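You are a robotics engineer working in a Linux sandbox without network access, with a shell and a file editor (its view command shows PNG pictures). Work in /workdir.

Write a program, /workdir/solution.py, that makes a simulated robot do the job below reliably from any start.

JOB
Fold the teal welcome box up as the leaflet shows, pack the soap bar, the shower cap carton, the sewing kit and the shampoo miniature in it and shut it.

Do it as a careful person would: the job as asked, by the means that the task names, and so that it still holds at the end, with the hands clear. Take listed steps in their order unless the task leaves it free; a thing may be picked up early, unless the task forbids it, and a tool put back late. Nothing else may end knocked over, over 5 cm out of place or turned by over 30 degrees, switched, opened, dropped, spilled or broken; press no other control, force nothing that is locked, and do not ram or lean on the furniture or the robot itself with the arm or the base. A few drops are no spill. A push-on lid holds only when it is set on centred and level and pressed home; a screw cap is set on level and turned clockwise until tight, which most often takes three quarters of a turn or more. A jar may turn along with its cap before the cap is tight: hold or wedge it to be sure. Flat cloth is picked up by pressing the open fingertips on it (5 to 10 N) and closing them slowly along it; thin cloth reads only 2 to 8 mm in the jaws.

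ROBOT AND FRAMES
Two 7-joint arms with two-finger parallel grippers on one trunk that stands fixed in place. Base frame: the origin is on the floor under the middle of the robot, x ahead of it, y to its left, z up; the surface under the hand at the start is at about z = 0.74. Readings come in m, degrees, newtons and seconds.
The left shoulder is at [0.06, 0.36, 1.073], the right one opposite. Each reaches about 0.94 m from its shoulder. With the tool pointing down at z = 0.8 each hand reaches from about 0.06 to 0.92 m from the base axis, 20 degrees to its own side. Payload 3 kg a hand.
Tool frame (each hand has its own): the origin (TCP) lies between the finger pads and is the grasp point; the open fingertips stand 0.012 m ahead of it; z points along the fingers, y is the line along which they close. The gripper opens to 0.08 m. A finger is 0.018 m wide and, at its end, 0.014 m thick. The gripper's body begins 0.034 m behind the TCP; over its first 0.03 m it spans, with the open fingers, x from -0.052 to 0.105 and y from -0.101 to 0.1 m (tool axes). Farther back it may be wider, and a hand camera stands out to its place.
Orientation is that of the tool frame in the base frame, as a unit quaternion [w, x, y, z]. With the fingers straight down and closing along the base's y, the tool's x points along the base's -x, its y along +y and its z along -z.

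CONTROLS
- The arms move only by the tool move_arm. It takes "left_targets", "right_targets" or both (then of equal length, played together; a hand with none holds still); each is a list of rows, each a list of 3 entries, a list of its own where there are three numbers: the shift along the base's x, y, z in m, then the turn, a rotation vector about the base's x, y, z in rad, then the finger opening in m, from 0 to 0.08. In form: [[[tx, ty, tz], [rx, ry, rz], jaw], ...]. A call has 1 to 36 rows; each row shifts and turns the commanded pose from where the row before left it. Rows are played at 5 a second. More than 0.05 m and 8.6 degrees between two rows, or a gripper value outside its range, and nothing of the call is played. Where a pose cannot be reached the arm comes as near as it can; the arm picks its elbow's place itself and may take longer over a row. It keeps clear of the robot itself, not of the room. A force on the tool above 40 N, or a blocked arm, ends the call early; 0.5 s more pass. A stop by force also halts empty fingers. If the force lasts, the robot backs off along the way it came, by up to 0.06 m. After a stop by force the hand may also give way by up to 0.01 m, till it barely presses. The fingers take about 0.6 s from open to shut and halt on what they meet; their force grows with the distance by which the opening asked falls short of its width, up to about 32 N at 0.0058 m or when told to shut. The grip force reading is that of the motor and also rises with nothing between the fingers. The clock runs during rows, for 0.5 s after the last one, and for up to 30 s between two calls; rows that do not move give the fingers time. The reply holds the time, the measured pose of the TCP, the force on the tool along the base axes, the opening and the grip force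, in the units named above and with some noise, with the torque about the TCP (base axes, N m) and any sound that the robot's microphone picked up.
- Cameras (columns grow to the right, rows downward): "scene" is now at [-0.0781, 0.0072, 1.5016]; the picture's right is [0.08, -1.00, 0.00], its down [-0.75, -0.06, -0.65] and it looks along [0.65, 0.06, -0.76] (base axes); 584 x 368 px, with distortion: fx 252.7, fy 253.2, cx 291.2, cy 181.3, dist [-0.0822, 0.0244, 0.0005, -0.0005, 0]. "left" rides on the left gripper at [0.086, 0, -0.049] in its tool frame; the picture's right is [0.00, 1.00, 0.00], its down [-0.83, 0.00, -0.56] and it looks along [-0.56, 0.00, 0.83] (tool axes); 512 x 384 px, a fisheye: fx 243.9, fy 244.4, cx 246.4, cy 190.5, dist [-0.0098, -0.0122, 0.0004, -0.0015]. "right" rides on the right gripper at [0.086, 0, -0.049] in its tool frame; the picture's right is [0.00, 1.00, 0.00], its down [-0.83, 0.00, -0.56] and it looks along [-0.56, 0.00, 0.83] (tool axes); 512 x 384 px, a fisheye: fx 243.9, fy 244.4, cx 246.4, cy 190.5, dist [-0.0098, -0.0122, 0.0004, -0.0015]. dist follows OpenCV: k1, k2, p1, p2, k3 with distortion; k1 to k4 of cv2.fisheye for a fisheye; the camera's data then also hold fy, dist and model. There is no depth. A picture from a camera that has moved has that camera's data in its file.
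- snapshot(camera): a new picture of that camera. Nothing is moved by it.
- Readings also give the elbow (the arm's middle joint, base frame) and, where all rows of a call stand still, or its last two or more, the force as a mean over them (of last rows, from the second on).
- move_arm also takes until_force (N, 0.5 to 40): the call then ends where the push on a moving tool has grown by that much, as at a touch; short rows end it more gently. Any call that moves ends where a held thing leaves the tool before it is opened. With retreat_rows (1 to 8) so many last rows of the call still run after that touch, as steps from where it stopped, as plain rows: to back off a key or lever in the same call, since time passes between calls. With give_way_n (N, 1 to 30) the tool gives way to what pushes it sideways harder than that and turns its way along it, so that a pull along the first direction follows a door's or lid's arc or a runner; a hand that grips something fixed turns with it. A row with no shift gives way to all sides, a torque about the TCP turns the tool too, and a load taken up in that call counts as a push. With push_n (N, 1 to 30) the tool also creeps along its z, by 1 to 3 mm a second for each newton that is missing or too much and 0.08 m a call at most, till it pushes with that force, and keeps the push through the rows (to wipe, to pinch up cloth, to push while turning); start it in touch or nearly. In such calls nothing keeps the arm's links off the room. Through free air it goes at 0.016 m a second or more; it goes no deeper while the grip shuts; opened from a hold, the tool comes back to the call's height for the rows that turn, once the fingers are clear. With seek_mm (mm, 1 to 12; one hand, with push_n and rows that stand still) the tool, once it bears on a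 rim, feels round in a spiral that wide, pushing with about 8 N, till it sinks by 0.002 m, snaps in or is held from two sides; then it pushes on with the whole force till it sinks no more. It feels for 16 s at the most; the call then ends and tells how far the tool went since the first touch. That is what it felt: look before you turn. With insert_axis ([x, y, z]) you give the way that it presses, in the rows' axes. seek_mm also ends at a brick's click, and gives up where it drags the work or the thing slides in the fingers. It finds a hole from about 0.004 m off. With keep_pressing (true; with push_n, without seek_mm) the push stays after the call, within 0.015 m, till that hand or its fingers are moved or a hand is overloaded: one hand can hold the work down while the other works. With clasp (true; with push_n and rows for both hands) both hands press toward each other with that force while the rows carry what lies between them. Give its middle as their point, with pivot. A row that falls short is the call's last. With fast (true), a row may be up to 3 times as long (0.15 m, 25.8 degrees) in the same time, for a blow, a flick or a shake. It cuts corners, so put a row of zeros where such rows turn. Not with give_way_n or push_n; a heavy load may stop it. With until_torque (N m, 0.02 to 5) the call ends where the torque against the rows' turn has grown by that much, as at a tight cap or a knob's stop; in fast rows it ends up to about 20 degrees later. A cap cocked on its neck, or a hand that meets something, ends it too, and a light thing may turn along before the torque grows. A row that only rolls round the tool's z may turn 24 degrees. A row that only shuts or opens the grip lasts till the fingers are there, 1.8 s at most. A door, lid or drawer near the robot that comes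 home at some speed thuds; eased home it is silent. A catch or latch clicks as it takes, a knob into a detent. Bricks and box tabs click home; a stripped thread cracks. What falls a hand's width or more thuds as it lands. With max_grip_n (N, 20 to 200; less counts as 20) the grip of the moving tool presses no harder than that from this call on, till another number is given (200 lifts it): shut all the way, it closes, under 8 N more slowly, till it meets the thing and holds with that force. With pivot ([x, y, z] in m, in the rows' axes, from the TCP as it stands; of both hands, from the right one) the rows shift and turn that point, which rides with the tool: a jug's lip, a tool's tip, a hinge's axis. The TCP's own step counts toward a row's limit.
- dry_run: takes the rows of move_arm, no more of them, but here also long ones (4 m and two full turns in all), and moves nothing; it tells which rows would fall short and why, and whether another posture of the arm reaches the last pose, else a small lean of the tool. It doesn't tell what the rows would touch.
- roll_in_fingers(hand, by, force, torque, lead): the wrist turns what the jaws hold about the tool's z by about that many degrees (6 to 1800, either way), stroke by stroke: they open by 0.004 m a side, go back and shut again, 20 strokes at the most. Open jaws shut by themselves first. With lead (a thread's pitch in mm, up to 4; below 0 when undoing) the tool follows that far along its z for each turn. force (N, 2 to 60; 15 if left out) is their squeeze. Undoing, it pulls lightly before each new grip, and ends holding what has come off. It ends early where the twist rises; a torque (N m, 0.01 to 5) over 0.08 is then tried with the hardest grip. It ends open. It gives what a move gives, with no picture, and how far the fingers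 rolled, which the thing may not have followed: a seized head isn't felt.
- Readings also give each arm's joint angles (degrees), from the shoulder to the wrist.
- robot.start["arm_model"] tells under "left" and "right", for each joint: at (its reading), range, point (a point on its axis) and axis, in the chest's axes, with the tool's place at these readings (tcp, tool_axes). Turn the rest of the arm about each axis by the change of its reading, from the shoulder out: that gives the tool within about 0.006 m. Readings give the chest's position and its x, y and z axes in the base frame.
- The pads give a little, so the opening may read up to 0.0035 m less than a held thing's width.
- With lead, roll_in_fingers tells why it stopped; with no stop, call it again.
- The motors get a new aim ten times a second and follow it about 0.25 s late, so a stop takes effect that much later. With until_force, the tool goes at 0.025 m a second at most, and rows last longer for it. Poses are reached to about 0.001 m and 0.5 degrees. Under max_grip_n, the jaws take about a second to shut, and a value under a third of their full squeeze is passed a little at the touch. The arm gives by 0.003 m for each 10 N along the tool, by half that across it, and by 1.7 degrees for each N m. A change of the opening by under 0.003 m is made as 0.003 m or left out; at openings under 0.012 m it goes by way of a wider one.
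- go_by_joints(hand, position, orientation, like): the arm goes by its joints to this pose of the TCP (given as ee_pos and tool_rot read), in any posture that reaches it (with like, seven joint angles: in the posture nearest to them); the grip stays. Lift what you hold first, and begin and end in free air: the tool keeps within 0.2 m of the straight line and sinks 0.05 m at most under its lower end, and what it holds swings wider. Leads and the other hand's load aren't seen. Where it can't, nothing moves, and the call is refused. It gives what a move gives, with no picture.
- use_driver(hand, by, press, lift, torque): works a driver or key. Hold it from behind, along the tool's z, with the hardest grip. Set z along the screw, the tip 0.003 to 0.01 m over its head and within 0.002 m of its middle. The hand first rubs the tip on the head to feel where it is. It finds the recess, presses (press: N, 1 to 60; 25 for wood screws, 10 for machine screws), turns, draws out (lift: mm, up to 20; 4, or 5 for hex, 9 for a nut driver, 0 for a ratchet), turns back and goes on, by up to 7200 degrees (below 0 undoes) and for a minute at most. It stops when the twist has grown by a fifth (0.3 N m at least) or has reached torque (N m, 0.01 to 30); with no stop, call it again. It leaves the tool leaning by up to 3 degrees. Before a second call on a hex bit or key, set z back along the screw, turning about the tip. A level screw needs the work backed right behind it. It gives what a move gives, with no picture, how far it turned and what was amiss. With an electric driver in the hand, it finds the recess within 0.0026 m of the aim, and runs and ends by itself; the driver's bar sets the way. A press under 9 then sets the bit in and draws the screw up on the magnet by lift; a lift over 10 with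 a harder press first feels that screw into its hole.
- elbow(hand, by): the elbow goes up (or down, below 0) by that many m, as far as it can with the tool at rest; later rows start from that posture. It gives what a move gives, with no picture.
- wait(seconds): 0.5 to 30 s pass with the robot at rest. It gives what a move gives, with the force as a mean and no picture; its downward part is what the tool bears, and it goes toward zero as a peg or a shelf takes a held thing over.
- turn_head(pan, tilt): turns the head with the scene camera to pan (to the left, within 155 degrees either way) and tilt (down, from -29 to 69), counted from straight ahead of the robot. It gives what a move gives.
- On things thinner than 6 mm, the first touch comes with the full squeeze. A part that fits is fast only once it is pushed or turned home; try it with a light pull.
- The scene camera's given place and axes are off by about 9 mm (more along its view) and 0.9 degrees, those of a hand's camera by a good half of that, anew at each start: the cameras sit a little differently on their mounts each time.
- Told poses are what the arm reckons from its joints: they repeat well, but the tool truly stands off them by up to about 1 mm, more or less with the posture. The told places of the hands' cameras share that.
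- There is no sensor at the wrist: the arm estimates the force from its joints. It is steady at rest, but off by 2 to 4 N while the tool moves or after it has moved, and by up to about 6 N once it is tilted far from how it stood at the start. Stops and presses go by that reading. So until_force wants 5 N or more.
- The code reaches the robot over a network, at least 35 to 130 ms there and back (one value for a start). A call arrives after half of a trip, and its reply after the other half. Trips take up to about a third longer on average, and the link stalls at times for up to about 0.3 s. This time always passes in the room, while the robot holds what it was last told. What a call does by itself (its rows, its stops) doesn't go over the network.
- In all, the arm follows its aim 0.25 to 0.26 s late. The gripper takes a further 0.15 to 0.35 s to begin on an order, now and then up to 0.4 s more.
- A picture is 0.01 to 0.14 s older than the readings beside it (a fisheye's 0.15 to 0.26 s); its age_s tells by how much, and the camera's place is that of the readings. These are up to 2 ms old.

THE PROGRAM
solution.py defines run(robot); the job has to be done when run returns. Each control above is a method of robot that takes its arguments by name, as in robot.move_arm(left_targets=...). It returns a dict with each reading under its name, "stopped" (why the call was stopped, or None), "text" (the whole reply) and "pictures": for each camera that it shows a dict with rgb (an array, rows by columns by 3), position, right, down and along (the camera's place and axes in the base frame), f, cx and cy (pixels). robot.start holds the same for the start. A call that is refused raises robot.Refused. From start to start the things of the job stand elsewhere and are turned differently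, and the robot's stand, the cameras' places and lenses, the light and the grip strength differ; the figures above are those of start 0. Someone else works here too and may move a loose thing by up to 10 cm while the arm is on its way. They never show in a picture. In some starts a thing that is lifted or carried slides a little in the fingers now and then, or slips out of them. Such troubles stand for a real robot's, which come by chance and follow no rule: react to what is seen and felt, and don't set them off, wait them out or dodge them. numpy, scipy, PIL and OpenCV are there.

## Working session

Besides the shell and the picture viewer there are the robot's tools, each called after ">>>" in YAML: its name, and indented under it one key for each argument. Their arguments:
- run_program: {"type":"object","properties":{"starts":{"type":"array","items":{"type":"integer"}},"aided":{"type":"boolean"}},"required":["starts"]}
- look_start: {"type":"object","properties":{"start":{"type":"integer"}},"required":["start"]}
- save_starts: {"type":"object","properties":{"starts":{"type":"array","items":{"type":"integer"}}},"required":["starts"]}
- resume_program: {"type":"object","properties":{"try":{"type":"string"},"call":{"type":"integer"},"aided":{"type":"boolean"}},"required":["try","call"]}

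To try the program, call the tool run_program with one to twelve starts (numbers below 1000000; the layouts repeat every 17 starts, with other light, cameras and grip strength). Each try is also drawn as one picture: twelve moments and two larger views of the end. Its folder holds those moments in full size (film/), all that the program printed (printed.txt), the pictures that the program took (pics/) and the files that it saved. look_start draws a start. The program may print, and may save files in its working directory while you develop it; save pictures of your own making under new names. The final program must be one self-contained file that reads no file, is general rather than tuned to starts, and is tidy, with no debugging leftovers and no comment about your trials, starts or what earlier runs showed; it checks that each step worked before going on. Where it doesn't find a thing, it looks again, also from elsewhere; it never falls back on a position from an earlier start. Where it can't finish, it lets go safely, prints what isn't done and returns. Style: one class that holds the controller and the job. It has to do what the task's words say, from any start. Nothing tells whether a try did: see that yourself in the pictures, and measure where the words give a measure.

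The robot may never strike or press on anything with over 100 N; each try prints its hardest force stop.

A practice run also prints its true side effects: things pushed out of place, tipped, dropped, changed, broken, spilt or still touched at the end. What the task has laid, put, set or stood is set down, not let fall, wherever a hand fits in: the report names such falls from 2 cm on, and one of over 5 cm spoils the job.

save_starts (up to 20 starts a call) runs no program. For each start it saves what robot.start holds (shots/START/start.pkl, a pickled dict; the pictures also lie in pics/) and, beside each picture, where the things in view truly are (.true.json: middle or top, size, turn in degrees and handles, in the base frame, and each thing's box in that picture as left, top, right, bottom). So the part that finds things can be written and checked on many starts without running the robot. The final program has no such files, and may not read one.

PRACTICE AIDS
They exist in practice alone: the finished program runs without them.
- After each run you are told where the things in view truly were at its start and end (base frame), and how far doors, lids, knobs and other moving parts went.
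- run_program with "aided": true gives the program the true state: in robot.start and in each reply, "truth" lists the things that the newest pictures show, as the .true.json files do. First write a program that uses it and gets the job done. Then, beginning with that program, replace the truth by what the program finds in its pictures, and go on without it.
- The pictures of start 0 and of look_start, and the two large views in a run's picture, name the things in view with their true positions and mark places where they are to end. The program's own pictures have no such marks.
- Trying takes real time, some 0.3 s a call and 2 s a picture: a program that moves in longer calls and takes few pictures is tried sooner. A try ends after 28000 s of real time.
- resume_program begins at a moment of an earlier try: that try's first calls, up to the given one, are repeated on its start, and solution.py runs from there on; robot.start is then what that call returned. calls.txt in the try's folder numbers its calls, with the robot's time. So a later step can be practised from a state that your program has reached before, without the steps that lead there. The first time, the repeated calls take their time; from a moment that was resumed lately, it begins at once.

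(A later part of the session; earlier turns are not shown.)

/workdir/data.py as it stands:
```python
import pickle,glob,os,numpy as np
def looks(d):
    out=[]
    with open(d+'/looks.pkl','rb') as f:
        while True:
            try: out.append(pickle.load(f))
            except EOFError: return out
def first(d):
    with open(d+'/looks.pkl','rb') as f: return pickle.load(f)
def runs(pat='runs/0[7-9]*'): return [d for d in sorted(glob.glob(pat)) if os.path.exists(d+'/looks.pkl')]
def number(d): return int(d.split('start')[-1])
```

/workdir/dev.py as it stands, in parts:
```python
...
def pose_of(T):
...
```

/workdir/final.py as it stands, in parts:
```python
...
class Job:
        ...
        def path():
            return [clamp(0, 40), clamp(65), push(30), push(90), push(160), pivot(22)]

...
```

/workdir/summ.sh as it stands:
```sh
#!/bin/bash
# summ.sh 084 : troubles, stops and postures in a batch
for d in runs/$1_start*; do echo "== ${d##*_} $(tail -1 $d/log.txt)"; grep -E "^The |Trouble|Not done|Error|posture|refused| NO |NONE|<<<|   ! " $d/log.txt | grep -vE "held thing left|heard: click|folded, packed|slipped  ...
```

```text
truly, parts that move: teal welcome box right side turns from 90 (shut) to 0 (open) degrees: 0 at the start, 0 to 155.1 on the way, 90.4 at the end; teal welcome box right front ear turns from 90 (shut) to 0 (open) degrees: -0 at the start, -61.3 to 147.1 on the way, 89.5 at the end; teal welcome box right back ear turns from 90 (shut) to 0 (open) degrees: 0 at the start, -61.3 to 141.4 on the way, 83.1 at the end; teal welcome box front wall turns from 90 (shut) to 0 (open) degrees: -0 at the start, -0 to 91.1 on the way, 89.4 at the end; teal welcome box back wall turns from 90 (shut) to 0 (open) degrees: -0 at the start, -1.5 to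 3.8 on the way, -0 at the end; teal welcome box wall top turns from 90 (shut) to 0 (open) degrees: 0 at the start, -0.2 to 98.5 on the way, 79.3 at the end; teal welcome box right lid wing turns from 90 (shut) to 0 (open) degrees: 0 at the start, 0 to 0.1 on the way, 0.1 at the end; teal welcome box inner wall turns from 90 (shut) to 0 (open) degrees: 0 at the start, 0 to 110 on the way, 99.5 at the end

start 145: the program ran to its end; ended at 802 s after 424 calls; force stops 0; side effects: none; picture: runs/090_start145/film.png
truly, at the start (base frame, m): teal welcome box middle [0.556, -0.141, 0.741], turned -161.0 degrees; soap bar middle [0.689, 0.364, 0.752], turned -16.0 degrees; teal welcome box inside top [0.556, -0.143, 0.743], turned -161.0 degrees; shower cap carton middle [0.778, 0.334, 0.752], turned -25.0 degrees; sewing kit middle [0.662, 0.285, 0.752], turned -23.0 degrees; shampoo miniature middle [0.748, 0.254, 0.752], turned -14.0 degrees; teal welcome box back wall middle [0.582, -0.217, 0.741], turned to -0.0 degrees (shut 90.0, open 0.0); teal welcome box left back ear middle [0.692, -0.178, 0.741], turned to 0.0 degrees (shut 90.0, open 0.0); teal welcome box lid middle [0.606, -0.287, 0.741], turned to -0.0 degrees (shut 90.0, open 0.0); teal welcome box left lid wing middle [0.708, -0.254, 0.741], turned to 0.0 degrees (shut 90.0, open 0.0); teal welcome box left side middle [0.666, -0.103, 0.741], turned to 0.0 degrees (shut 90.0, open 0.0); teal welcome box lid flap middle [0.629, -0.353, 0.741], turned to -0.0 degrees (shut 90.0, open 0.0); teal welcome box right back ear middle [0.471, -0.254, 0.741], turned to 0.0 degrees (shut 90.0, open 0.0); teal welcome box right lid wing middle [0.506, -0.325, 0.741], turned to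 0.0 degrees (shut 90.0, open 0.0); teal welcome box front wall middle [0.53, -0.066, 0.741], turned to -0.0 degrees (shut 90.0, open 0.0); teal welcome box right side middle [0.445, -0.18, 0.741], turned to 0.0 degrees (shut 90.0, open 0.0)
truly, at the end (base frame, m): teal welcome box middle [0.54, -0.192, 0.742], turned -160.0 degrees; soap bar middle [0.689, 0.364, 0.752], turned -16.0 degrees; teal welcome box inside top [0.541, -0.194, 0.743], turned -160.0 degrees; shower cap carton middle [0.778, 0.334, 0.752], turned -25.0 degrees; sewing kit middle [0.662, 0.285, 0.752], turned -23.0 degrees; shampoo miniature middle [0.748, 0.254, 0.752], turned -14.0 degrees; teal welcome box left back ear middle [0.629, -0.222, 0.762], turned to 82.5 degrees (shut 90.0, open 0.0); teal welcome box back wall middle [0.567, -0.267, 0.742], turned to -0.1 degrees (shut 90.0, open 0.0); teal welcome box wall top middle [0.521, -0.139, 0.783], turned to 80.6 degrees (shut 90.0, open 0.0); teal welcome box right back ear middle [0.491, -0.27, 0.762], turned to 88.0 degrees (shut 90.0, open 0.0); teal welcome box left side middle [0.631, -0.159, 0.762], turned to 90.7 degrees (shut 90.0, open 0.0); teal welcome box inner wall middle [0.523, -0.143, 0.764], turned to 98.2 degrees (shut 90.0, open 0.0); teal welcome box front wall middle [0.52, -0.136, 0.762], turned to 89.4 degrees (shut 90.0, open 0.0); teal welcome box lid middle [0.593, -0.337, 0.742], turned to 0.1 degrees (shut 90.0, open 0.0); teal welcome box left front ear middle [0.588, -0.115, 0.762], turned to 89.5 degrees (shut 90.0, open 0.0); teal welcome box right side middle [0.45, -0.225, 0.762], turned to 90.9 degrees (shut 90.0, open 0.0)
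truly, parts that move: teal welcome box back wall turns from 90 (shut) to 0 (open) degrees: -0 at the start, -0.1 to 2.4 on the way, -0.1 at the end; teal welcome box left back ear turns from 90 (shut) to 0 (open) degrees: 0 at the start, -56.6 to 140 on the way, 82.5 at the end; teal welcome box lid turns from 90 (shut) to 0 (open) degrees: -0 at the start, -0 to 0.1 on the way, 0.1 at the end; teal welcome box left lid wing turns from 90 (shut) to 0 (open) degrees: 0 at the start, 0 to 0.1 on the way, 0.1 at the end; teal welcome box left side turns from 90 (shut) to 0 (open) degrees: 0 at the start, 0 to 153.7 on the way, 90.7 at the end; teal welcome box lid flap turns from 90 (shut) to 0 (open) degrees: -0 at the start, -0 to -0 on the way, 0 at the end; teal welcome box right back ear turns from 90 (shut) to 0 (open) degrees: 0 at the start, -63 to 149.6 on the way, 88 at the end; teal welcome box right lid wing turns from 90 (shut) to 0 (open) degrees: 0 at the start, 0 to 0.1 on the way, 0.1 at the end

start 146: the program ran to its end; ended at 892 s after 530 calls; force stops 0; side effects: none; picture: runs/090_start146/film.png
truly, at the start (base frame, m): teal welcome box middle [0.627, -0.144, 0.741], turned -86.0 degrees; soap bar middle [0.773, 0.148, 0.752], turned -116.0 degrees; teal welcome box inside top [0.628, -0.144, 0.743], turned -86.0 degrees; shower cap carton middle [0.727, 0.066, 0.752], turned -125.0 degrees; sewing kit middle [0.7, 0.189, 0.752], turned -123.0 degrees; shampoo miniature middle [0.654, 0.109, 0.752], turned -114.0 degrees; teal welcome box wall top middle [0.523, -0.152, 0.741], turned to 0.0 degrees (shut 90.0, open 0.0); teal welcome box front wall middle [0.547, -0.15, 0.741], turned to -0.0 degrees (shut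 90.0, open 0.0); teal welcome box inner wall middle [0.5, -0.154, 0.741], turned to 0.0 degrees (shut 90.0, open 0.0); teal welcome box right front ear middle [0.554, -0.267, 0.741], turned to -0.0 degrees (shut 90.0, open 0.0); teal welcome box left front ear middle [0.537, -0.034, 0.741], turned to -0.0 degrees (shut 90.0, open 0.0); teal welcome box right side middle [0.636, -0.261, 0.741], turned to 0.0 degrees (shut 90.0, open 0.0); teal welcome box left side middle [0.618, -0.028, 0.741], turned to 0.0 degrees (shut 90.0, open 0.0); amenity tray middle [0.713, 0.128, 0.745], turned -120.0 degrees; teal welcome box back wall middle [0.706, -0.138, 0.741], turned to -0.0 degrees (shut 90.0, open 0.0); teal welcome box right back ear middle [0.714, -0.255, 0.741], turned to 0.0 degrees (shut 90.0, open 0.0)
truly, at the end (base frame, m): teal welcome box middle [0.535, -0.193, 0.742], turned -160.0 degrees; soap bar middle [0.773, 0.148, 0.752], turned -116.0 degrees; teal welcome box inside top [0.535, -0.195, 0.743], turned -160.0 degrees; shower cap carton middle [0.727, 0.066, 0.752], turned -125.0 degrees; sewing kit middle [0.7, 0.189, 0.752], turned -123.0 degrees; shampoo miniature middle [0.654, 0.109, 0.752], turned -114.0 degrees; teal welcome box left back ear middle [0.623, -0.223, 0.761], turned to 84.0 degrees (shut 90.0, open 0.0); teal welcome box back wall middle [0.562, -0.268, 0.742], turned to -0.1 degrees (shut 90.0, open 0.0); teal welcome box wall top middle [0.516, -0.14, 0.783], turned to 79.4 degrees (shut 90.0, open 0.0); teal welcome box left side middle [0.625, -0.16, 0.762], turned to 91.0 degrees (shut 90.0, open 0.0); teal welcome box right back ear middle [0.486, -0.272, 0.762], turned to 84.8 degrees (shut 90.0, open 0.0); teal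 welcome box inner wall middle [0.517, -0.144, 0.764], turned to 99.5 degrees (shut 90.0, open 0.0); teal welcome box front wall middle [0.514, -0.137, 0.762], turned to 89.4 degrees (shut 90.0, open 0.0); teal welcome box left front ear middle [0.582, -0.116, 0.761], turned to 89.5 degrees (shut 90.0, open 0.0); teal welcome box lid middle [0.588, -0.338, 0.742], turned to 0.1 degrees (shut 90.0, open 0.0); teal welcome box right side middle [0.444, -0.226, 0.762], turned to 90.9 degrees (shut 90.0, open 0.0)
truly, parts that move: teal welcome box wall top turns from 90 (shut) to 0 (open) degrees: 0 at the start, -0.2 to 97.5 on the way, 79.4 at the end; teal welcome box front wall turns from 90 (shut) to 0 (open) degrees: -0 at the start, -0.1 to 91 on the way, 89.4 at the end; teal welcome box inner wall turns from 90 (shut) to 0 (open) degrees: 0 at the start, -1.1 to 109.7 on the way, 99.5 at the end; teal welcome box right front ear turns from 90 (shut) to 0 (open) degrees: -0 at the start, -62.8 to 145.7 on the way, 89.5 at the end; teal welcome box left front ear turns from 90 (shut) to 0 (open) degrees: -0 at the start, -59.9 to 147.3 on the way, 89.5 at the end; teal welcome box right side turns from 90 (shut) to 0 (open) degrees: 0 at the start, 0 to 155.6 on the way, 90.9 at the end; teal welcome box left side turns from 90 (shut) to 0 (open) degrees: 0 at the start, 0 to 154.7 on the way, 91 at the end; teal welcome box back wall turns from 90 (shut) to 0 (open) degrees: -0 at the start, -0.5 to 2.5 on the way, -0.1 at the end

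start 147: the program ran to its end; ended at 815 s after 474 calls; force stops 0; side effects: none; picture: runs/090_start147/film.png
truly, at the start (base frame, m): teal welcome box middle [0.532, -0.109, 0.741], turned -110.0 degrees; soap bar middle [0.65, 0.173, 0.752], turned -166.0 degrees; teal welcome box inside top [0.534, -0.11, 0.743], turned -110.0 degrees; shower cap carton middle [0.557, 0.155, 0.752], turned -175.0 degrees; sewing kit middle [0.634, 0.255, 0.752], turned -173.0 degrees; shampoo miniature middle [0.543, 0.239, 0.752], turned -164.0 degrees; teal welcome box back wall middle [0.607, -0.137, 0.741], turned to -0.0 degrees (shut 90.0, open 0.0); amenity tray middle [0.596, 0.206, 0.745], turned -170.0 degrees; teal welcome box right back ear middle [0.567, -0.246, 0.741], turned to 0.0 degrees (shut 90.0, open 0.0); teal welcome box right side middle [0.492, -0.22, 0.741], turned to 0.0 degrees (shut 90.0, open 0.0); teal welcome box lid middle [0.677, -0.162, 0.741], turned to -0.0 degrees (shut 90.0, open 0.0); teal welcome box right lid wing middle [0.643, -0.263, 0.741], turned to 0.0 degrees (shut 90.0, open 0.0); teal welcome box front wall middle [0.457, -0.082, 0.741], turned to -0.0 degrees (shut 90.0, open 0.0); teal welcome box right front ear middle [0.416, -0.192, 0.741], turned to -0.0 degrees (shut 90.0, open 0.0); teal welcome box wall top middle [0.435, -0.074, 0.741], turned to 0.0 degrees (shut 90.0, open 0.0); teal welcome box left back ear middle [0.646, -0.026, 0.741], turned to 0.0 degrees (shut 90.0, open 0.0)
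truly, at the end (base frame, m): teal welcome box middle [0.533, -0.19, 0.742], turned -159.0 degrees; soap bar middle [0.65, 0.173, 0.752], turned -166.0 degrees; teal welcome box inside top [0.534, -0.192, 0.743], turned -159.0 degrees; shower cap carton middle [0.557, 0.155, 0.752], turned -175.0 degrees; sewing kit middle [0.634, 0.255, 0.752], turned -173.0 degrees; shampoo miniature middle [0.543, 0.239, 0.752], turned -164.0 degrees; teal welcome box left back ear middle [0.622, -0.218, 0.762], turned to 84.9 degrees (shut 90.0, open 0.0); teal welcome box back wall middle [0.562, -0.265, 0.742], turned to -0.3 degrees (shut 90.0, open 0.0); teal welcome box wall top middle [0.513, -0.138, 0.783], turned to 79.3 degrees (shut 90.0, open 0.0); teal welcome box left side middle [0.623, -0.156, 0.762], turned to 90.7 degrees (shut 90.0, open 0.0); teal welcome box right back ear middle [0.486, -0.27, 0.762], turned to 85.8 degrees (shut 90.0, open 0.0); teal welcome box inner wall middle [0.514, -0.141, 0.764], turned to 99.5 degrees (shut 90.0, open 0.0); teal welcome box front wall middle [0.512, -0.135, 0.762], turned to 89.4 degrees (shut 90.0, open 0.0); teal welcome box left front ear middle [0.579, -0.113, 0.762], turned to 89.5 degrees (shut 90.0, open 0.0); teal welcome box lid middle [0.588, -0.334, 0.742], turned to 0.3 degrees (shut 90.0, open 0.0); teal welcome box right side middle [0.443, -0.225, 0.762], turned to 90.8 degrees (shut 90.0, open 0.0)
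truly, parts that move: teal welcome box back wall turns from 90 (shut) to 0 (open) degrees: -0 at the start, -0.4 to 2 on the way, -0.3 at the end; teal welcome box right back ear turns from 90 (shut) to 0 (open) degrees: 0 at the start, -63.5 to 145.6 on the way, 85.8 at the end; teal welcome box right side turns from 90 (shut) to 0 (open) degrees: 0 at the start, 0 to 155.8 on the way, 90.8 at the end; teal welcome box lid turns from 90 (shut) to 0 (open) degrees: -0 at the start, -0 to 0.3 on the way, 0.3 at the end; teal welcome box right lid wing turns from 90 (shut) to 0 (open) degrees: 0 at the start, 0 to 0.1 on the way, 0.1 at the end; teal welcome box front wall turns from 90 (shut) to 0 (open) degrees: -0 at the start, -0 to 91.1 on the way, 89.4 at the end; teal welcome box right front ear turns from 90 (shut) to 0 (open) degrees: -0 at the start, -63.5 to 148.2 on the way, 89.5 at the end; teal welcome box wall top turns from 90 (shut) to 0 (open) degrees: 0 at the start, -0.2 to 98.4 on the way, 79.3 at the end

start 148: the program ran to its end; ended at 896 s after 513 calls; force stops 0; side effects: none; picture: runs/090_start148/film.png
truly, at the start (base frame, m): teal welcome box middle [0.598, -0.271, 0.742], turned -42.0 degrees; soap bar middle [0.651, 0.206, 0.752], turned -94.0 degrees; teal welcome box inside top [0.599, -0.27, 0.743], turned -42.0 degrees; shower cap carton middle [0.639, 0.112, 0.752], turned -103.0 degrees; sewing kit middle [0.568, 0.216, 0.752], turned -101.0 degrees; shampoo miniature middle [0.555, 0.125, 0.752], turned -92.0 degrees; teal welcome box left side middle [0.511, -0.192, 0.742], turned to 0.0 degrees (shut 90.0, open 0.0); teal welcome box left front ear middle [0.456, -0.252, 0.742], turned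 to -0.0 degrees (shut 90.0, open 0.0); teal welcome box left back ear middle [0.565, -0.134, 0.741], turned to 0.0 degrees (shut 90.0, open 0.0); teal welcome box front wall middle [0.544, -0.33, 0.742], turned to -0.0 degrees (shut 90.0, open 0.0); teal welcome box wall top middle [0.528, -0.348, 0.742], turned to 0.0 degrees (shut 90.0, open 0.0); teal welcome box back wall middle [0.651, -0.212, 0.741], turned to 0.0 degrees (shut 90.0, open 0.0); teal welcome box inner wall middle [0.512, -0.365, 0.742], turned to 0.0 degrees (shut 90.0, open 0.0); teal welcome box left lid wing middle [0.624, -0.083, 0.742], turned to 0.0 degrees (shut 90.0, open 0.0); teal welcome box lid middle [0.702, -0.157, 0.742], turned to 0.0 degrees (shut 90.0, open 0.0); teal welcome box right side middle [0.684, -0.35, 0.742], turned to 0.0 degrees (shut 90.0, open 0.0)
truly, at the end (base frame, m): teal welcome box middle [0.541, -0.193, 0.742], turned -161.0 degrees; soap bar middle [0.651, 0.206, 0.752], turned -94.0 degrees; teal welcome box inside top [0.542, -0.194, 0.743], turned -161.0 degrees; shower cap carton middle [0.639, 0.112, 0.752], turned -103.0 degrees; sewing kit middle [0.568, 0.216, 0.752], turned -101.0 degrees; shampoo miniature middle [0.555, 0.125, 0.752], turned -92.0 degrees; teal welcome box left back ear middle [0.629, -0.223, 0.762], turned to 84.5 degrees (shut 90.0, open 0.0); teal welcome box back wall middle [0.568, -0.268, 0.742], turned to -0.0 degrees (shut 90.0, open 0.0); teal welcome box wall top middle [0.523, -0.14, 0.783], turned to 79.4 degrees (shut 90.0, open 0.0); teal welcome box left side middle [0.632, -0.161, 0.762], turned to 90.6 degrees (shut 90.0, open 0.0); teal welcome box right back ear middle [0.492, -0.272, 0.762], turned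 to 84.3 degrees (shut 90.0, open 0.0); teal welcome box inner wall middle [0.524, -0.143, 0.764], turned to 99.4 degrees (shut 90.0, open 0.0); teal welcome box front wall middle [0.522, -0.137, 0.762], turned to 89.4 degrees (shut 90.0, open 0.0); teal welcome box lid middle [0.592, -0.338, 0.742], turned to 0.0 degrees (shut 90.0, open 0.0); teal welcome box right side middle [0.45, -0.225, 0.762], turned to 90.8 degrees (shut 90.0, open 0.0); teal welcome box right front ear middle [0.456, -0.163, 0.762], turned to 89.5 degrees (shut 90.0, open 0.0)
truly, parts that move: teal welcome box left side turns from 90 (shut) to 0 (open) degrees: 0 at the start, 0 to 155.1 on the way, 90.6 at the end; teal welcome box left front ear turns from 90 (shut) to 0 (open) degrees: -0 at the start, -61.1 to 147.8 on the way, 89.5 at the end; teal welcome box left back ear turns from 90 (shut) to 0 (open) degrees: 0 at the start, -61.1 to 143.4 on the way, 84.5 at the end; teal welcome box front wall turns from 90 (shut) to 0 (open) degrees: -0 at the start, -0 to 91 on the way, 89.4 at the end; teal welcome box wall top turns from 90 (shut) to 0 (open) degrees: 0 at the start, -0.2 to 98.4 on the way, 79.4 at the end; teal welcome box back wall turns from 90 (shut) to 0 (open) degrees: 0 at the start, -0.4 to 4.8 on the way, -0 at the end; teal welcome box inner wall turns from 90 (shut) to 0 (open) degrees: 0 at the start, 0 to 110.1 on the way, 99.4 at the end; teal welcome box left lid wing turns from 90 (shut) to 0 (open) degrees: 0 at the start, 0 to 0.1 on the way, 0.1 at the end

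start 149: the program ran to its end; ended at 874 s after 499 calls; force stops 1, the hardest at 40 N; side effects: none; picture: runs/090_start149/film.png
truly, at the start (base frame, m): teal welcome box middle [0.552, -0.327, 0.741], turned -31.0 degrees; soap bar middle [0.668, 0.08, 0.752], turned -127.0 degrees; teal welcome box inside top [0.553, -0.325, 0.743], turned -31.0 degrees; shower cap carton middle [0.608, 0.008, 0.752], turned -136.0 degrees; sewing kit middle [0.604, 0.134, 0.752], turned -134.0 degrees; shampoo miniature middle [0.544, 0.064, 0.752], turned -125.0 degrees; teal welcome box back wall middle [0.593, -0.258, 0.741], turned to -0.0 degrees (shut 90.0, open 0.0); teal welcome box front wall middle [0.512, -0.395, 0.741], turned to -0.0 degrees (shut 90.0, open 0.0); teal welcome box right side middle [0.653, -0.386, 0.741], turned to 0.0 degrees (shut 90.0, open 0.0); teal welcome box right back ear middle [0.693, -0.318, 0.741], turned to 0.0 degrees (shut 90.0, open 0.0); teal welcome box wall top middle [0.5, -0.416, 0.741], turned to 0.0 degrees (shut 90.0, open 0.0); teal welcome box lid middle [0.631, -0.194, 0.741], turned to -0.0 degrees (shut 90.0, open 0.0); teal welcome box left side middle [0.452, -0.267, 0.741], turned to 0.0 degrees (shut 90.0, open 0.0); teal welcome box right front ear middle [0.612, -0.456, 0.741], turned to -0.0 degrees (shut 90.0, open 0.0); teal welcome box left back ear middle [0.492, -0.199, 0.741], turned to 0.0 degrees (shut 90.0, open 0.0); teal welcome box inner wall middle [0.488, -0.436, 0.741], turned to 0.0 degrees (shut 90.0, open 0.0)
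truly, at the end (base frame, m): teal welcome box middle [0.529, -0.207, 0.742], turned -161.0 degrees; soap bar middle [0.659, 0.081, 0.752], turned -132.0 degrees; teal welcome box inside top [0.53, -0.209, 0.743], turned -161.0 degrees; shower cap carton middle [0.592, 0.015, 0.752], turned -141.0 degrees; sewing kit middle [0.6, 0.14, 0.752], turned -139.0 degrees; shampoo miniature middle [0.534, 0.076, 0.752], turned -130.0 degrees; teal welcome box left back ear middle [0.617, -0.238, 0.762], turned to 83.9 degrees (shut 90.0, open 0.0); teal welcome box back wall middle [0.556, -0.282, 0.742], turned to -0.1 degrees (shut 90.0, open 0.0); teal welcome box wall top middle [0.511, -0.154, 0.783], turned to 79.3 degrees (shut 90.0, open 0.0); teal welcome box left side middle [0.62, -0.175, 0.762], turned to 90.7 degrees (shut 90.0, open 0.0); teal welcome box right back ear middle [0.48, -0.286, 0.762], turned to 83.6 degrees (shut 90.0, open 0.0); teal welcome box inner wall middle [0.512, -0.158, 0.764], turned to 99.6 degrees (shut 90.0, open 0.0); teal welcome box front wall middle [0.51, -0.151, 0.762], turned to 89.4 degrees (shut 90.0, open 0.0); teal welcome box left front ear middle [0.578, -0.131, 0.762], turned to 89.5 degrees (shut 90.0, open 0.0); teal welcome box lid middle [0.58, -0.353, 0.742], turned to 0.0 degrees (shut 90.0, open 0.0); teal welcome box right side middle [0.438, -0.239, 0.762], turned to 90.4 degrees (shut 90.0, open 0.0)
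truly, parts that move: teal welcome box back wall turns from 90 (shut) to 0 (open) degrees: -0 at the start, -0.5 to 4.1 on the way, -0.1 at the end; teal welcome box front wall turns from 90 (shut) to 0 (open) degrees: -0 at the start, -1 to 91.2 on the way, 89.4 at the end; teal welcome box right side turns from 90 (shut) to 0 (open) degrees: 0 at the start, 0 to 153.3 on the way, 90.4 at the end; teal welcome box right back ear turns from 90 (shut) to 0 (open) degrees: 0 at the start, -55 to 142.1 on the way, 83.6 at the end; teal welcome box wall top turns from 90 (shut) to 0 (open) degrees: 0 at the start, 0 to 98.2 on the way, 79.3 at the end; teal welcome box lid turns from 90 (shut) to 0 (open) degrees: -0 at the start, -0.1 to 0.3 on the way, 0 at the end; teal welcome box left side turns from 90 (shut) to 0 (open) degrees: 0 at the start, 0 to 160.1 on the way, 90.7 at the end; teal welcome box right front ear turns from 90 (shut) to 0 (open) degrees: -0 at the start, -55.1 to 145.6 on the way, 89.5 at the end

start 150: the program ran to its end; ended at 855 s after 499 calls; force stops 2, the hardest at 40 N; side effects: none; picture: runs/090_start150/film.png
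truly, at the start (base frame, m): teal welcome box middle [0.523, -0.306, 0.741], turned -146.0 degrees; soap bar middle [0.597, 0.156, 0.752], turned -26.0 degrees; teal welcome box inside top [0.524, -0.307, 0.743], turned -146.0 degrees; shower cap carton middle [0.678, 0.109, 0.752], turned -35.0 degrees; sewing kit middle [0.555, 0.083, 0.752], turned -33.0 degrees; shampoo miniature middle [0.635, 0.036, 0.752], turned -24.0 degrees; teal welcome box front wall middle [0.478, -0.24, 0.741], turned to -0.0 degrees (shut 90.0, open 0.0); teal welcome box wall top middle [0.465, -0.22, 0.741], turned to 0.0 degrees (shut 90.0, open 0.0); teal welcome box inner wall middle [0.452, -0.201, 0.741], turned to 0.0 degrees (shut 90.0, open 0.0); teal welcome box right side middle [0.427, -0.372, 0.741], turned to 0.0 degrees (shut 90.0, open 0.0); teal welcome box back wall middle [0.568, -0.372, 0.741], turned to -0.0 degrees (shut 90.0, open 0.0); teal welcome box right front ear middle [0.381, -0.305, 0.741], turned to -0.0 degrees (shut 90.0, open 0.0); teal welcome box left side middle [0.62, -0.24, 0.741], turned to 0.0 degrees (shut 90.0, open 0.0); teal welcome box left front ear middle [0.574, -0.173, 0.741], turned to -0.0 degrees (shut 90.0, open 0.0); teal welcome box right back ear middle [0.471, -0.437, 0.741], turned to 0.0 degrees (shut 90.0, open 0.0); teal welcome box left back ear middle [0.664, -0.305, 0.741], turned to 0.0 degrees (shut 90.0, open 0.0)
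truly, at the end (base frame, m): teal welcome box middle [0.533, -0.192, 0.742], turned -160.0 degrees; soap bar middle [0.597, 0.156, 0.752], turned -26.0 degrees; teal welcome box inside top [0.534, -0.194, 0.743], turned -160.0 degrees; shower cap carton middle [0.678, 0.109, 0.752], turned -35.0 degrees; sewing kit middle [0.555, 0.083, 0.752], turned -33.0 degrees; shampoo miniature middle [0.635, 0.036, 0.752], turned -24.0 degrees; teal welcome box left back ear middle [0.622, -0.222, 0.762], turned to 83.7 degrees (shut 90.0, open 0.0); teal welcome box back wall middle [0.56, -0.267, 0.742], turned to -0.1 degrees (shut 90.0, open 0.0); teal welcome box wall top middle [0.514, -0.139, 0.783], turned to 79.1 degrees (shut 90.0, open 0.0); teal welcome box left side middle [0.624, -0.16, 0.762], turned to 90.1 degrees (shut 90.0, open 0.0); teal welcome box right back ear middle [0.484, -0.271, 0.762], turned to 85.4 degrees (shut 90.0, open 0.0); teal welcome box inner wall middle [0.515, -0.143, 0.764], turned to 99.7 degrees (shut 90.0, open 0.0); teal welcome box front wall middle [0.513, -0.136, 0.762], turned to 89.4 degrees (shut 90.0, open 0.0); teal welcome box left front ear middle [0.581, -0.116, 0.762], turned to 89.5 degrees (shut 90.0, open 0.0); teal welcome box lid middle [0.585, -0.337, 0.742], turned to 0.1 degrees (shut 90.0, open 0.0); teal welcome box right side middle [0.442, -0.225, 0.762], turned to 90.2 degrees (shut 90.0, open 0.0)
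truly, parts that move: teal welcome box front wall turns from 90 (shut) to 0 (open) degrees: -0 at the start, -0 to 90.9 on the way, 89.4 at the end; teal welcome box wall top turns from 90 (shut) to 0 (open) degrees: 0 at the start, -0.2 to 98.6 on the way, 79.1 at the end; teal welcome box inner wall turns from 90 (shut) to 0 (open) degrees: 0 at the start, 0 to 110.2 on the way, 99.7 at the end; teal welcome box right side turns from 90 (shut) to 0 (open) degrees: 0 at the start, 0 to 156.1 on the way, 90.2 at the end; teal welcome box back wall turns from 90 (shut) to 0 (open) degrees: -0 at the start, -0.3 to 4 on the way, -0.1 at the end; teal welcome box right front ear turns from 90 (shut) to 0 (open) degrees: -0 at the start, -64.6 to 144.7 on the way, 89.5 at the end; teal welcome box left side turns from 90 (shut) to 0 (open) degrees: 0 at the start, 0 to 152.9 on the way, 90.1 at the end; teal welcome box left front ear turns from 90 (shut) to 0 (open) degrees: -0 at the start, -53.9 to 146.1 on the way, 89.5 at the end

start 151: the program ran to its end; ended at 895 s after 529 calls; force stops 0; side effects: none; picture: runs/090_start151/film.png
truly, at the start (base frame, m): teal welcome box middle [0.485, -0.091, 0.741], turned -88.0 degrees; soap bar middle [0.447, 0.3, 0.752], turned -27.0 degrees; teal welcome box inside top [0.486, -0.091, 0.743], turned -88.0 degrees; shower cap carton middle [0.528, 0.252, 0.752], turned -36.0 degrees; sewing kit middle [0.404, 0.228, 0.752], turned -34.0 degrees; shampoo miniature middle [0.482, 0.18, 0.752], turned -25.0 degrees; amenity tray middle [0.465, 0.24, 0.745], turned -31.0 degrees; box leaflet middle [0.886, -0.028, 0.873], turned -80.0 degrees; teal welcome box lid flap middle [0.709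, -0.084, 0.741], turned to -0.0 degrees (shut 90.0, open 0.0); teal welcome box lid middle [0.639, -0.087, 0.741], turned to -0.0 degrees (shut 90.0, open 0.0); teal welcome box right lid wing middle [0.645, -0.193, 0.741], turned to 0.0 degrees (shut 90.0, open 0.0); teal welcome box back wall middle [0.565, -0.089, 0.741], turned to -0.0 degrees (shut 90.0, open 0.0); teal welcome box left lid wing middle [0.638, 0.02, 0.741], turned to 0.0 degrees (shut 90.0, open 0.0); teal welcome box right back ear middle [0.567, -0.206, 0.741], turned to 0.0 degrees (shut 90.0, open 0.0); teal welcome box left back ear middle [0.56, 0.028, 0.741], turned to 0.0 degrees (shut 90.0, open 0.0); teal welcome box right side middle [0.488, -0.209, 0.741], turned to 0.0 degrees (shut 90.0, open 0.0)
truly, at the end (base frame, m): teal welcome box middle [0.526, -0.194, 0.742], turned -161.0 degrees; soap bar middle [0.447, 0.3, 0.752], turned -27.0 degrees; teal welcome box inside top [0.526, -0.196, 0.743], turned -161.0 degrees; shower cap carton middle [0.528, 0.252, 0.752], turned -36.0 degrees; sewing kit middle [0.404, 0.228, 0.752], turned -34.0 degrees; shampoo miniature middle [0.482, 0.18, 0.752], turned -25.0 degrees; teal welcome box left back ear middle [0.614, -0.224, 0.762], turned to 85.8 degrees (shut 90.0, open 0.0); teal welcome box back wall middle [0.552, -0.269, 0.742], turned to -0.0 degrees (shut 90.0, open 0.0); teal welcome box wall top middle [0.507, -0.141, 0.783], turned to 79.4 degrees (shut 90.0, open 0.0); teal welcome box left side middle [0.617, -0.162, 0.762], turned to 90.4 degrees (shut 90.0, open 0.0); teal welcome box right back ear middle [0.476, -0.273, 0.762], turned to 83.8 degrees (shut 90.0, open 0.0); teal welcome box inner wall middle [0.508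, -0.145, 0.764], turned to 99.4 degrees (shut 90.0, open 0.0); teal welcome box front wall middle [0.506, -0.138, 0.762], turned to 89.4 degrees (shut 90.0, open 0.0); teal welcome box lid middle [0.577, -0.34, 0.742], turned to 0.1 degrees (shut 90.0, open 0.0); teal welcome box right side middle [0.435, -0.226, 0.762], turned to 90.5 degrees (shut 90.0, open 0.0); teal welcome box right front ear middle [0.441, -0.165, 0.762], turned to 89.5 degrees (shut 90.0, open 0.0)
truly, parts that move: teal welcome box lid flap turns from 90 (shut) to 0 (open) degrees: -0 at the start, -0 to 0.2 on the way, 0.2 at the end; teal welcome box lid turns from 90 (shut) to 0 (open) degrees: -0 at the start, -0 to 0.3 on the way, 0.1 at the end; teal welcome box right lid wing turns from 90 (shut) to 0 (open) degrees: 0 at the start, 0 to 0.1 on the way, 0.1 at the end; teal welcome box back wall turns from 90 (shut) to 0 (open) degrees: -0 at the start, -0.4 to 4 on the way, -0 at the end; teal welcome box left lid wing turns from 90 (shut) to 0 (open) degrees: 0 at the start, 0 to 0.1 on the way, 0.1 at the end; teal welcome box right back ear turns from 90 (shut) to 0 (open) degrees: 0 at the start, -62.4 to 142 on the way, 83.8 at the end; teal welcome box left back ear turns from 90 (shut) to 0 (open) degrees: 0 at the start, -55.5 to 145.8 on the way, 85.8 at the end; teal welcome box right side turns from 90 (shut) to 0 (open) degrees: 0 at the start, 0 to 155.5 on the way, 90.5 at the end
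```

```bash
cd /workdir && ./summ.sh 090; sed -n '1,/== fold_ears/p' runs/090_start149/log.txt | cut -c1-160; sed -n '/== put_back/,$p' runs/090_start142/log.txt | cut -c1-160
```

```text
== start142 end #601 1035.1 real 1211
 ! #23 stopped in row 3 (right hand): 40 N 
The right side: the right hand was stopped.
 ! #91 stopped in row 9 (right hand): 40 N 
The right side: the right hand was stopped.
 posture #296 ['fold_ears', 'fold_ear'] right [ -6. -8. 12. 169. 11. 12. -14.] room 5 [ -7. -8. 13. 168. 12. 12. -15.]
Trouble while trying to roll the front wall over: the tabs did not click.
 RuntimeError('the tabs did not click') [('w', 77), ('roll_front', 1182)]
#528 L22 l 2 ok 459 4/0 519,-225,200 [-1.4 -2.5 -0.1] FW=49/51 WT=44/57 IW=73/61 <<<
== start143 end #576 986.6 real 1182
 ! #53 stopped in row 5 (right hand): 40 N 
The right side: the right hand was stopped.
 ! #93 stopped in row 6 (right hand): 40 N 
The right side: the right hand was stopped.
Trouble while trying to roll the front wall over: the tabs did not click.
 RuntimeError('the tabs did not click') [('w', 77), ('roll_front', 1182)]
#501 L20 l 2 ok 496 4/0 556,-209,200 [ 0.4 -4.2 -0.5] FW=47/51 WT=46/57 IW=72/62 <<<
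== start144 end #507 861.1 real 1043
Trouble while trying to roll the front wall over: the tabs did not click.
 RuntimeError('the tabs did not click') [('w', 77), ('roll_front', 1182)]
#420 L17 l 2 ok 478 4/0 533,-194,202 [ 2.5 -1.9 0.5] FW=48/52 WT=44/58 IW=72/61 <<<
== start145 end #424 802.0 real 943
 refused #36 go_by_joints it found no way there; nothing moved
== start146 end #530 891.7 real 1102
Trouble while trying to roll the front wall over: the tabs did not click.
 RuntimeError('the tabs did not click') [('w', 77), ('roll_front', 1182)]
#442 L17 l 2 ok 459 8/0 534,-193,-160 [ 0.3 -1.7 -0.1] FW=76/90 WT=42/70 IW=67/108 <<<
== start147 end #474 815.0 real 1000
Trouble while trying to roll the front wall over: the tabs did not click.
 RuntimeError('the tabs did not click') [('w', 77), ('roll_front', 1182)]
#397 L16 l 2 ok 508 11/0 534,-190,201 [ 1.5 -0.2 0.1] FW=75/90 WT=45/70 IW=64/108 <<<
== start148 end #513 896.0 real 1095
Trouble while trying to roll the front wall over: the tabs did not click.
 RuntimeError('the tabs did not click') [('w', 77), ('roll_front', 1182)]
#438 L17 l 2 ok 534 4/0 540,-193,-161 [ 0.1 -3.2 0.1] FW=48/51 WT=47/58 IW=70/60 <<<
== start149 end #499 873.7 real 1091
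 ! #76 stopped in row 9 (right hand): 40 N 
The left side: the right hand was stopped.
 posture #226 ['fold_ears', 'fold_ear'] right [ -4. -7. 12. 167. 8. 12. -9.] room 7 [ -4. -7. 13. 168. 8. 12. -9.]
#316 L15 l 2 ok 573 3/0 527,-206,200 [ 0.1 0.4 -0.4] WT=10/5 <<<
Trouble while trying to roll the front wall over: the tabs did not click.
 RuntimeError('the tabs did not click') [('w', 77), ('roll_front', 1182)]
#413 L17 l 2 ok 517 4/0 528,-207,199 [ 0.3 -2.6 -0.2] FW=48/51 WT=45/57 IW=72/62 <<<
== start150 end #499 855.4 real 1049
 ! #50 stopped in row 3 (right hand): 40 N 
The right side: the right hand was stopped.
 ! #66 stopped in row 6 (right hand): 40 N 
The right side: the right hand was stopped.
#326 L16 l 2 ok 590 4/0 533,-190,200 [-1.2 0.2 -0.3] WT=11/5 IW=0/8 <<<
#359 L17 l 2 ok 597 5/0 535,-191,200 [-0.9 0.4 0.1] FW=31/29 WT=12/7 IW=0/10 <<<
Trouble while trying to roll the front wall over: the tabs did not click.
 RuntimeError('the tabs did not click') [('w', 77), ('roll_front', 1182)]
#424 L18 l 2 ok 506 4/0 532,-192,200 [-1.1 -2.6 -0.4] FW=49/52 WT=45/58 IW=71/60 <<<
== start151 end #529 894.5 real 1085
Trouble while trying to roll the front wall over: the tabs did not click.
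 RuntimeError('the tabs did not click') [('w', 77), ('roll_front', 1182)]
#441 L17 l 2 ok 512 4/0 525,-195,200 [-0.5 -3. -0.4] FW=48/51 WT=46/57 IW=71/61 <<<
== survey #0
#14 L1 r 3 ok 952 0/0 552,-325,330 [-0.2  1.4  0.5]   
== raise_sides #14
#41 L3 r 2 ok 573 5/0 555,-327,330 [-0.5  0.8  0.2] LS=15/14  
#68 L4 r 2 ok 613 13/0 558,-327,330 [-0.2  1.1  0.2] LS=58/59  
   ! #76 stopped in row 9 (right hand): the force on the tool passed its limit at 40 N (the readings are from
The left side: the right hand was stopped.
#83 L5 r 2 ok 567 8/0 580,-337,331 [0.  0.7 0.3] LS=78/78  
#100 L6 r 2 ok 674 10/0 583,-338,332 [-0.3  1.2  0.1] LS=95/96  
#105 slide.gri:802 R [-97.   -0.4  21.2] F[ 1  1 -1] w3.0 g21 | 
#108 slide.gri:805 R [-96.1  -1.1  21.7] F[-1  0 -1] w36.0 g0 | 
#115 L7 r 2 ok 622 4/0 515,-209,200 [-0.   0.7  0.3] LS=90/90  
#126 L8 l 3 ok 945 1/0 516,-209,200 [ 0.5  0.5 -0. ]   
#155 L9 l 2 ok 579 2/0 521,-207,199 [-0.2 -0.2 -0.1] RS=16/15  
#183 L10 l 2 ok 628 8/0 523,-207,199 [-0.1  0.2 -0.1] RS=57/58  
#200 L11 l 2 ok 561 8/0 526,-205,200 [ 0.1  0.5 -0. ] RS=91/91 rfe=-36/-28 rbe=-36/-28  
#208 L12 l 2 ok 649 4/0 527,-205,200 [ 0.7  0.2 -0.1]   
== fold_ears #210
== put_back #593
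#601 L23 r 2 ok 592 5/0 524,-224,200 [ 2.4 -0.8 -0.6] WT=90/79 IW=90/100  
The box is folded, packed and shut.
end #601 1035.1 real 1211
```

```bash
cd /workdir && for f in $(grep -l "missed or lost" runs/08*/log.txt); do echo "== $f"; grep -B5 -A1 "missed or lost" $f | grep -vE "posture" | sed -E 's/\(the readings.*//; s/; the commanded.*//; s/  +/ /g' | cut -c1-130 | tail -5; done 2>&1 | head -100; grep -c "missed or lost" runs/087*/printed.txt runs/085*/printed.txt | grep -v ":0"
```

```text
== runs/080_start41/log.txt
#794 L47 shampoo 0.90 [549. 40. 128. 4.] local [ -87. -210.] err [-9.4 0.2] 0 z0 tilt 0
#797 grasp L [ -86.7 -211. 9.4] F[0 0 2] w31.5 g19 | 
 ! #799 stopped in row 5 (left hand): the held thing left the tool
The shampoo miniature: it was missed or lost, or the hand was stopped.
#805 L48 shampoo 0.84 [538. 5. 160. 4.] local [ -64. -182.] err [-4.8 0.7] 2 z-4 tilt 7
== runs/084_start93/log.txt
#664 L36 sewing [647. 258. 31. 4.] local [-251. -388.] err [-0.4 0.8] -1 z0 tilt 0
#669 L37 sewing [648. 258. 32. 4.] local [-253. -388.] err [-12.3 -55.6] 2 z0 tilt 0
#672 carry.gri:951 L [-252.9 -388.4 9.3] F[0 2 0] w0.0 g0 | 
The sewing kit: it was missed or lost, or the hand was stopped.
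#677 L38 sewing [667. 198. 29. 4.] local [-251. -325.] err [-0.6 1.3] -1 z0 tilt 0
== runs/086_start110/log.txt
#837 L52 shampoo [568. 168. 34. 4.] local [-149. -325.] err [-11.3 -0.6] -0 z-3 tilt 5
#840 carry.gri:968 L [-149. -325.2 9.4] F[-1 -1 2] w31.7 g21 | 
 ! #842 stopped in row 9 (left hand): the held thing left the tool
The shampoo miniature: it was missed or lost, or the hand was stopped.
#848 L53 shampoo [559. 21. 28. 4.] local [ -89. -190.] err [-7.6 0.3] 0 z4 tilt 0
== runs/088_start126/log.txt
#728 carry.gri:968 L [-118. -323.9 9. ] F[1 0 3] w53.5 g19 | 
 ! #730 stopped in row 1 (left hand): the held thing left the tool
#733 set_d.gri:989 L [-116.2 -324.7 21.3] F[ 1 -1 1] w8.0 g0 | 
The soap bar: it was missed or lost, or the hand was stopped.
#738 L33 soap ba [550. 138. 126. 4.] local [-114. -323.] err [ 0.5 -0.3] 0 z0 tilt 0
== runs/088_start131/log.txt
#718 L43 shampoo [555. 127. 86. 4.] local [-119. -295.] err [-2.2 -0.3] -2 z0 tilt 0
#721 carry.gri:968 L [-118.6 -294.9 8.4] F[-2 0 0] w31.6 g18 | 
 ! #724 stopped in row 1 (left hand): the held thing left the tool
The shampoo miniature: it was missed or lost, or the hand was stopped.
#730 L44 shampoo [559. -58. 16. 4.] local [ -62. -119.] err [-7.1 -0.1] -4 z4 tilt 0
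== runs/088_start133/log.txt
#710 L33 soap ba [596. 156. 154. 4.] local [-170. -307.] err [ 1.7 -0.1] 0 z0 tilt 0
#713 carry.gri:968 L [-169.9 -307.6 9.3] F[ 0 -1 0] w36.3 g20 | 
 ! #715 stopped in row 1 (left hand): the held thing left the tool
The soap bar: it was missed or lost, or the hand was stopped.
#721 L34 soap ba NONE truth [593. 158. 752.]
== runs/088_start141/log.txt
#634 L25 soap ba [596. 168. 131. 4.] local [-163. -329.] err [2.2 1.1] 0 z0 tilt 0
#637 carry.gri:968 L [-162.6 -328.7 9.3] F[1 0 2] w36.4 g16 | 
 ! #638 stopped in row 2 (left hand): the held thing left the tool
The soap bar: it was missed or lost, or the hand was stopped.
#644 L26 soap ba [593. 168. 130. 4.] local [-159. -330.] err [ 0. -0.3] 0 z0 tilt 0
```

```bash
cd /workdir && sed -n '/== pack/,/== shut/p' runs/088_start126/log.txt | sed -E 's/\(the readings.*//; s/; the commanded.*//; s/  +/ /g' | cut -c1-140 | head -40; sed -n '/#710/,/#760/p' runs/088_start133/log.txt | sed -E 's/\(the readings.*//; s/; the commanded.*//; s/  +/ /g' | cut -c1-140 | head -14; cat /tmp/evalitems.py
```

```text
== pack #708
#711 L29 soap ba [577. 156. 126. 4.] local [-145. -331.] err [-0.5 -1. ] 0 z0 tilt 0
#716 L30 soap ba [552. 136. 126. 4.] local [-115. -321.] err [ 3.2 -1.9] 0 z0 tilt 0
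The soap bar: it is not where it was.
#720 L31 soap ba [552. 139. 125. 4.] local [-116. -324.] err [ 0.4 -0.3] 0 z0 tilt 0
#725 L32 soap ba [553. 140. 125. 4.] local [-118. -324.] err [0.5 1.4] 0 z0 tilt 0
#728 carry.gri:968 L [-118. -323.9 9. ] F[1 0 3] w53.5 g19 | 
 ! #730 stopped in row 1 (left hand): the held thing left the tool
#733 set_d.gri:989 L [-116.2 -324.7 21.3] F[ 1 -1 1] w8.0 g0 | 
The soap bar: it was missed or lost, or the hand was stopped.
#738 L33 soap ba [550. 138. 126. 4.] local [-114. -323.] err [ 0.5 -0.3] 0 z0 tilt 0
#743 L34 soap ba [552. 139. 126. 4.] local [-116. -324.] err [0.7 1.7] 2 z0 tilt 0
#746 carry.gri:968 L [-116.3 -323.5 9.7] F[0 2 2] w53.5 g19 | 
#754 set_d.gri:989 L [45.4 1.6 55.2] F[0 1 1] w61.5 g0 | 
#759 L35 soap ba [ 518. -248. -4. 4.] local [46. 30.] err [-7.8 -8. ] 76 z-18 tilt 90
#759 L36 l 1 ok 264 12/0 556,-244,206 [ 1.4 -1.8 0.7] lfe=82/90 WT=90/82 IW=90/97 
#764 L37 soap ba [ 538. -245. 11. 4.] local [17. -7.] err [ -8.4 -28.1] -89 z-18 tilt 90
The soap bar: it is not where it was.
#768 L38 soap ba NONE truth [ 509. -242. 770.]
#768 L39 l 1 ok 262 11/0 555,-244,206 [ 0.5 -1. 0.6] lfe=80/90 WT=90/82 IW=90/97 
#771 L40 soap ba [ 507. -255. 35. 4.] local [ 48. -11.] err [-12.4 3.8] -65 z-18 tilt 90
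#771 L41 l 1 ok 279 7/0 554,-245,206 [-0.5 -2.4 0.8] lfe=82/90 WT=90/82 IW=90/97 
#776 L42 soap ba [ 451. -350. 80. 29.] local [140. 48.] err [-96.6 76.3] -20 z8 tilt 90
The soap bar: it is not where it was.
#780 L43 soap ba NONE truth [ 509. -242. 770.]
#780 L44 l 1 ok 319 19/0 555,-244,206 [-0.2 -1. 0.9] lfe=81/90 WT=90/82 IW=90/97 
#783 L45 soap ba [ 516. -252. 8. 4.] local [ 39. -10.] err [-11. -4.7] 88 z-18 tilt 90
#783 L46 l 1 ok 270 5/0 554,-245,206 [-0.7 -2.5 0.9] WT=90/82 IW=90/97 
#786 L47 shower [629. 75. 118. 4.] local [-209. -254.] err [1.2 0.6] 0 z0 tilt 0
#791 L48 shower [628. 73. 117. 4.] local [-208. -252.] err [ 2.8 -1. ] 0 z0 tilt 0
#794 carry.gri:968 L [-207.5 -252. 9.1] F[1 2 0] w35.0 g18 | 
#802 set_d.gri:989 L [-45.4 1.7 9.7] F[1 0 3] w42.8 g0 | 
#807 L49 shower [ 595. -225. 118. 4.] local [-45. -0.] err [1.2 0.4] 2 z1 tilt 0
#807 L50 l 1 ok 148 1/0 556,-245,206 [ 1. -2.5 0.8] lfe=80/90 WT=90/82 IW=90/97 
#817 L51 shower [ 612. -216. 117. 4.] local [-63. -1.] err [1.6 0.5] 1 z0 tilt 0
#817 L52 l 1 ok 136 3/0 556,-245,206 [ 1.2 -2.5 0.8] lfe=79/90 WT=90/82 IW=90/97 
#820 L53 sewing [506. 111. 120. 4.] local [-113. -341.] err [-0. -0.8] 0 z0 tilt 0
#825 L54 sewing [507. 109. 120. 4.] local [-113. -339.] err [ 1.8 -1.6] 0 z0 tilt 0
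#828 carry.gri:968 L [-112.9 -339.2 9.5] F[1 2 1] w35.5 g19 | 
#836 set_d.gri:989 L [-0.3 -0.1 25.5] F[1 1 1] w43.5 g0 | 
#710 L33 soap ba [596. 156. 154. 4.] local [-170. -307.] err [ 1.7 -0.1] 0 z0 tilt 0
#713 carry.gri:968 L [-169.9 -307.6 9.3] F[ 0 -1 0] w36.3 g20 | 
 ! #715 stopped in row 1 (left hand): the held thing left the tool
The soap bar: it was missed or lost, or the hand was stopped.
#721 L34 soap ba NONE truth [593. 158. 752.]
#724 L35 soap ba [594. 158. 156. 4.] local [-168. -310.] err [0.5 0.3] 0 z0 tilt 0
#729 L36 soap ba [595. 157. 154. 4.] local [-168. -308.] err [ 2.2 -0.6] -0 z0 tilt 0
#732 carry.gri:968 L [-168.2 -308.1 9.5] F[ 1 0 -1] w36.3 g19 | 
#740 set_d.gri:989 L [44.4 1.5 8.1] F[ 1 0 -1] w44.5 g0 | 
#745 L37 soap ba [ 499. -204. 112. 4.] local [45. -2.] err [-1.2 -0. ] 2 z1 tilt 0
#745 L38 l 1 ok 297 14/0 541,-190,200 [ 0.2 -0. 0.4] WT=90/80 IW=90/99 
#755 L39 soap ba [ 483. -210. 112. 4.] local [62. -1.] err [-1.4 1.1] 2 z0 tilt 0
#755 L40 l 1 ok 334 10/0 541,-189,200 [0.6 0.7 0.3] WT=90/80 IW=90/99 
#758 L41 shower [679. 110. 145. 4.] local [-233. -233.] err [0.1 1.5] 0 z0 tilt 0
import sys; sys.path.insert(0,'/workdir')
from vtest import *
import collections
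acc=collections.defaultdict(list); t0=time.time(); n=0
for d in data.runs(sys.argv[1]):
    L=data.looks(d); I=[l for l in L if l['kind']=='item']
    if not I: continue
    j=charted(L)
    for l in I[:40]:
        if len(sys.argv)>2 and not l['name'].startswith(sys.argv[2]): continue
        j.mount=dict(l['mount']); pic=pics_of(j,l)[0]; t=pic['T'].get(l['name']); x=j.spot(l['h'],pic,l['name'],l['near']); n+=1
        if t is None:
            if x is not None: print('no truth',d,l['n'],l['name'],x)
            continue
        c=np.array(t['centre'])*1000
        if x is None:
            if np.linalg.norm(c[:2]-l['near'])<150: print('NONE',d,l['n'],l['name'],c,l['near'])
            continue
        e=np.r_[rot('z',-t['yaw'])[:2,:2]@(x[:2]-c[:2]),wrap(2*(x[2]-t['yaw']))/2,x[3]-(c[2]-8.5-j.table)]
        acc[l['name']].append(e)
        if abs(e[:2]+[6*('sham' in l['name']),0]).max()>4+2*('sham' in l['name']) or abs(e[2])>7 or abs(e[3])>5: print('off',d,l['n'],l['name'],e,t.get('tilt'))
for k,v in acc.items(): print(k,len(v),np.median(v,0),np.std(v,0))
print(n,'looks',(time.time()-t0)/n)
```

```bash
cd /workdir && grep -n -B12 "== pack" runs/088_start126/log.txt | sed -E 's/\(the readings.*//; s/; the commanded.*//; s/  +/ /g' | cut -c1-140; python - <<'EOF'
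import sys; sys.path.insert(0,'/workdir')
import data, dev, numpy as np, glob
np.set_printoptions(precision=1,suppress=True)
for d in sorted(glob.glob('runs/08[2-8]*')):
    try: L=data.looks(d)
    except Exception as e: continue
    last=None; out=[]
    for l in L:
        if l['kind'] not in('item','fit'): continue
        T={}
        for p in l['pics']: T.update(p.get('T',{}))
        b=dev.pose_of(T) if T else None
        if b is None: continue
        if last is not None and l['kind']=='item' and np.linalg.norm(b[:2]-last[1][:2])>8: out.append('%s->%s %s->%s'%(last[0],l['n'],last[1],b))
        last=(l['n'],b)
    if out: print(d,out)
EOF
```

```text
70-#562 L22 r 2 ok 538 10/0 540,-208,200 [ 1.3 -0.4 -0.2] WT=90/80 rw=13/13 
71-#589 L23 r 2 ok 600 14/0 544,-207,200 [ 2.9 -0.3 -0.5] WT=90/80 rw=97/97 
72-The lid flap: the edge slipped off the pad.
73-#612 L24 r 2 ok 598 3/0 539,-201,200 [ 1.2 0.2 -0.2] WT=90/80 FLAP=1/1 
74-The lid flap: the edge slipped off the pad.
75-#636 L25 r 2 ok 609 3/0 537,-195,199 [ 1.5 -0.6 -0.4] WT=90/80 FLAP=3/3 
76-#665 L26 r 2 ok 591 4/0 535,-191,199 [ 1.3 -0.9 -0.4] WT=90/80 FLAP=16/16 
77-#691 L27 r 2 ok 604 12/0 531,-176,198 [ 1.2 0.2 -0.4] WT=90/80 FLAP=56/56 
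78-== put_back #691
79-#696 slide.gri:802 R [96.3 -0.4 21.9] F[3 0 1] w3.0 g19 | 
80-#699 slide.gri:805 R [95.5 -0.5 22.1] F[1 0 1] w36.0 g0 | 
81-#706 L28 r 2 ok 610 14/0 551,-205,200 [ 0.7 0.3 -0.3] FW=79/89 WT=90/80 IW=90/99 
82:== pack #708
runs/088_start126 ['#743->#759 [ 550.8 -204.8 -160.1]->[ 554.8 -242.6 -154.5]']
```

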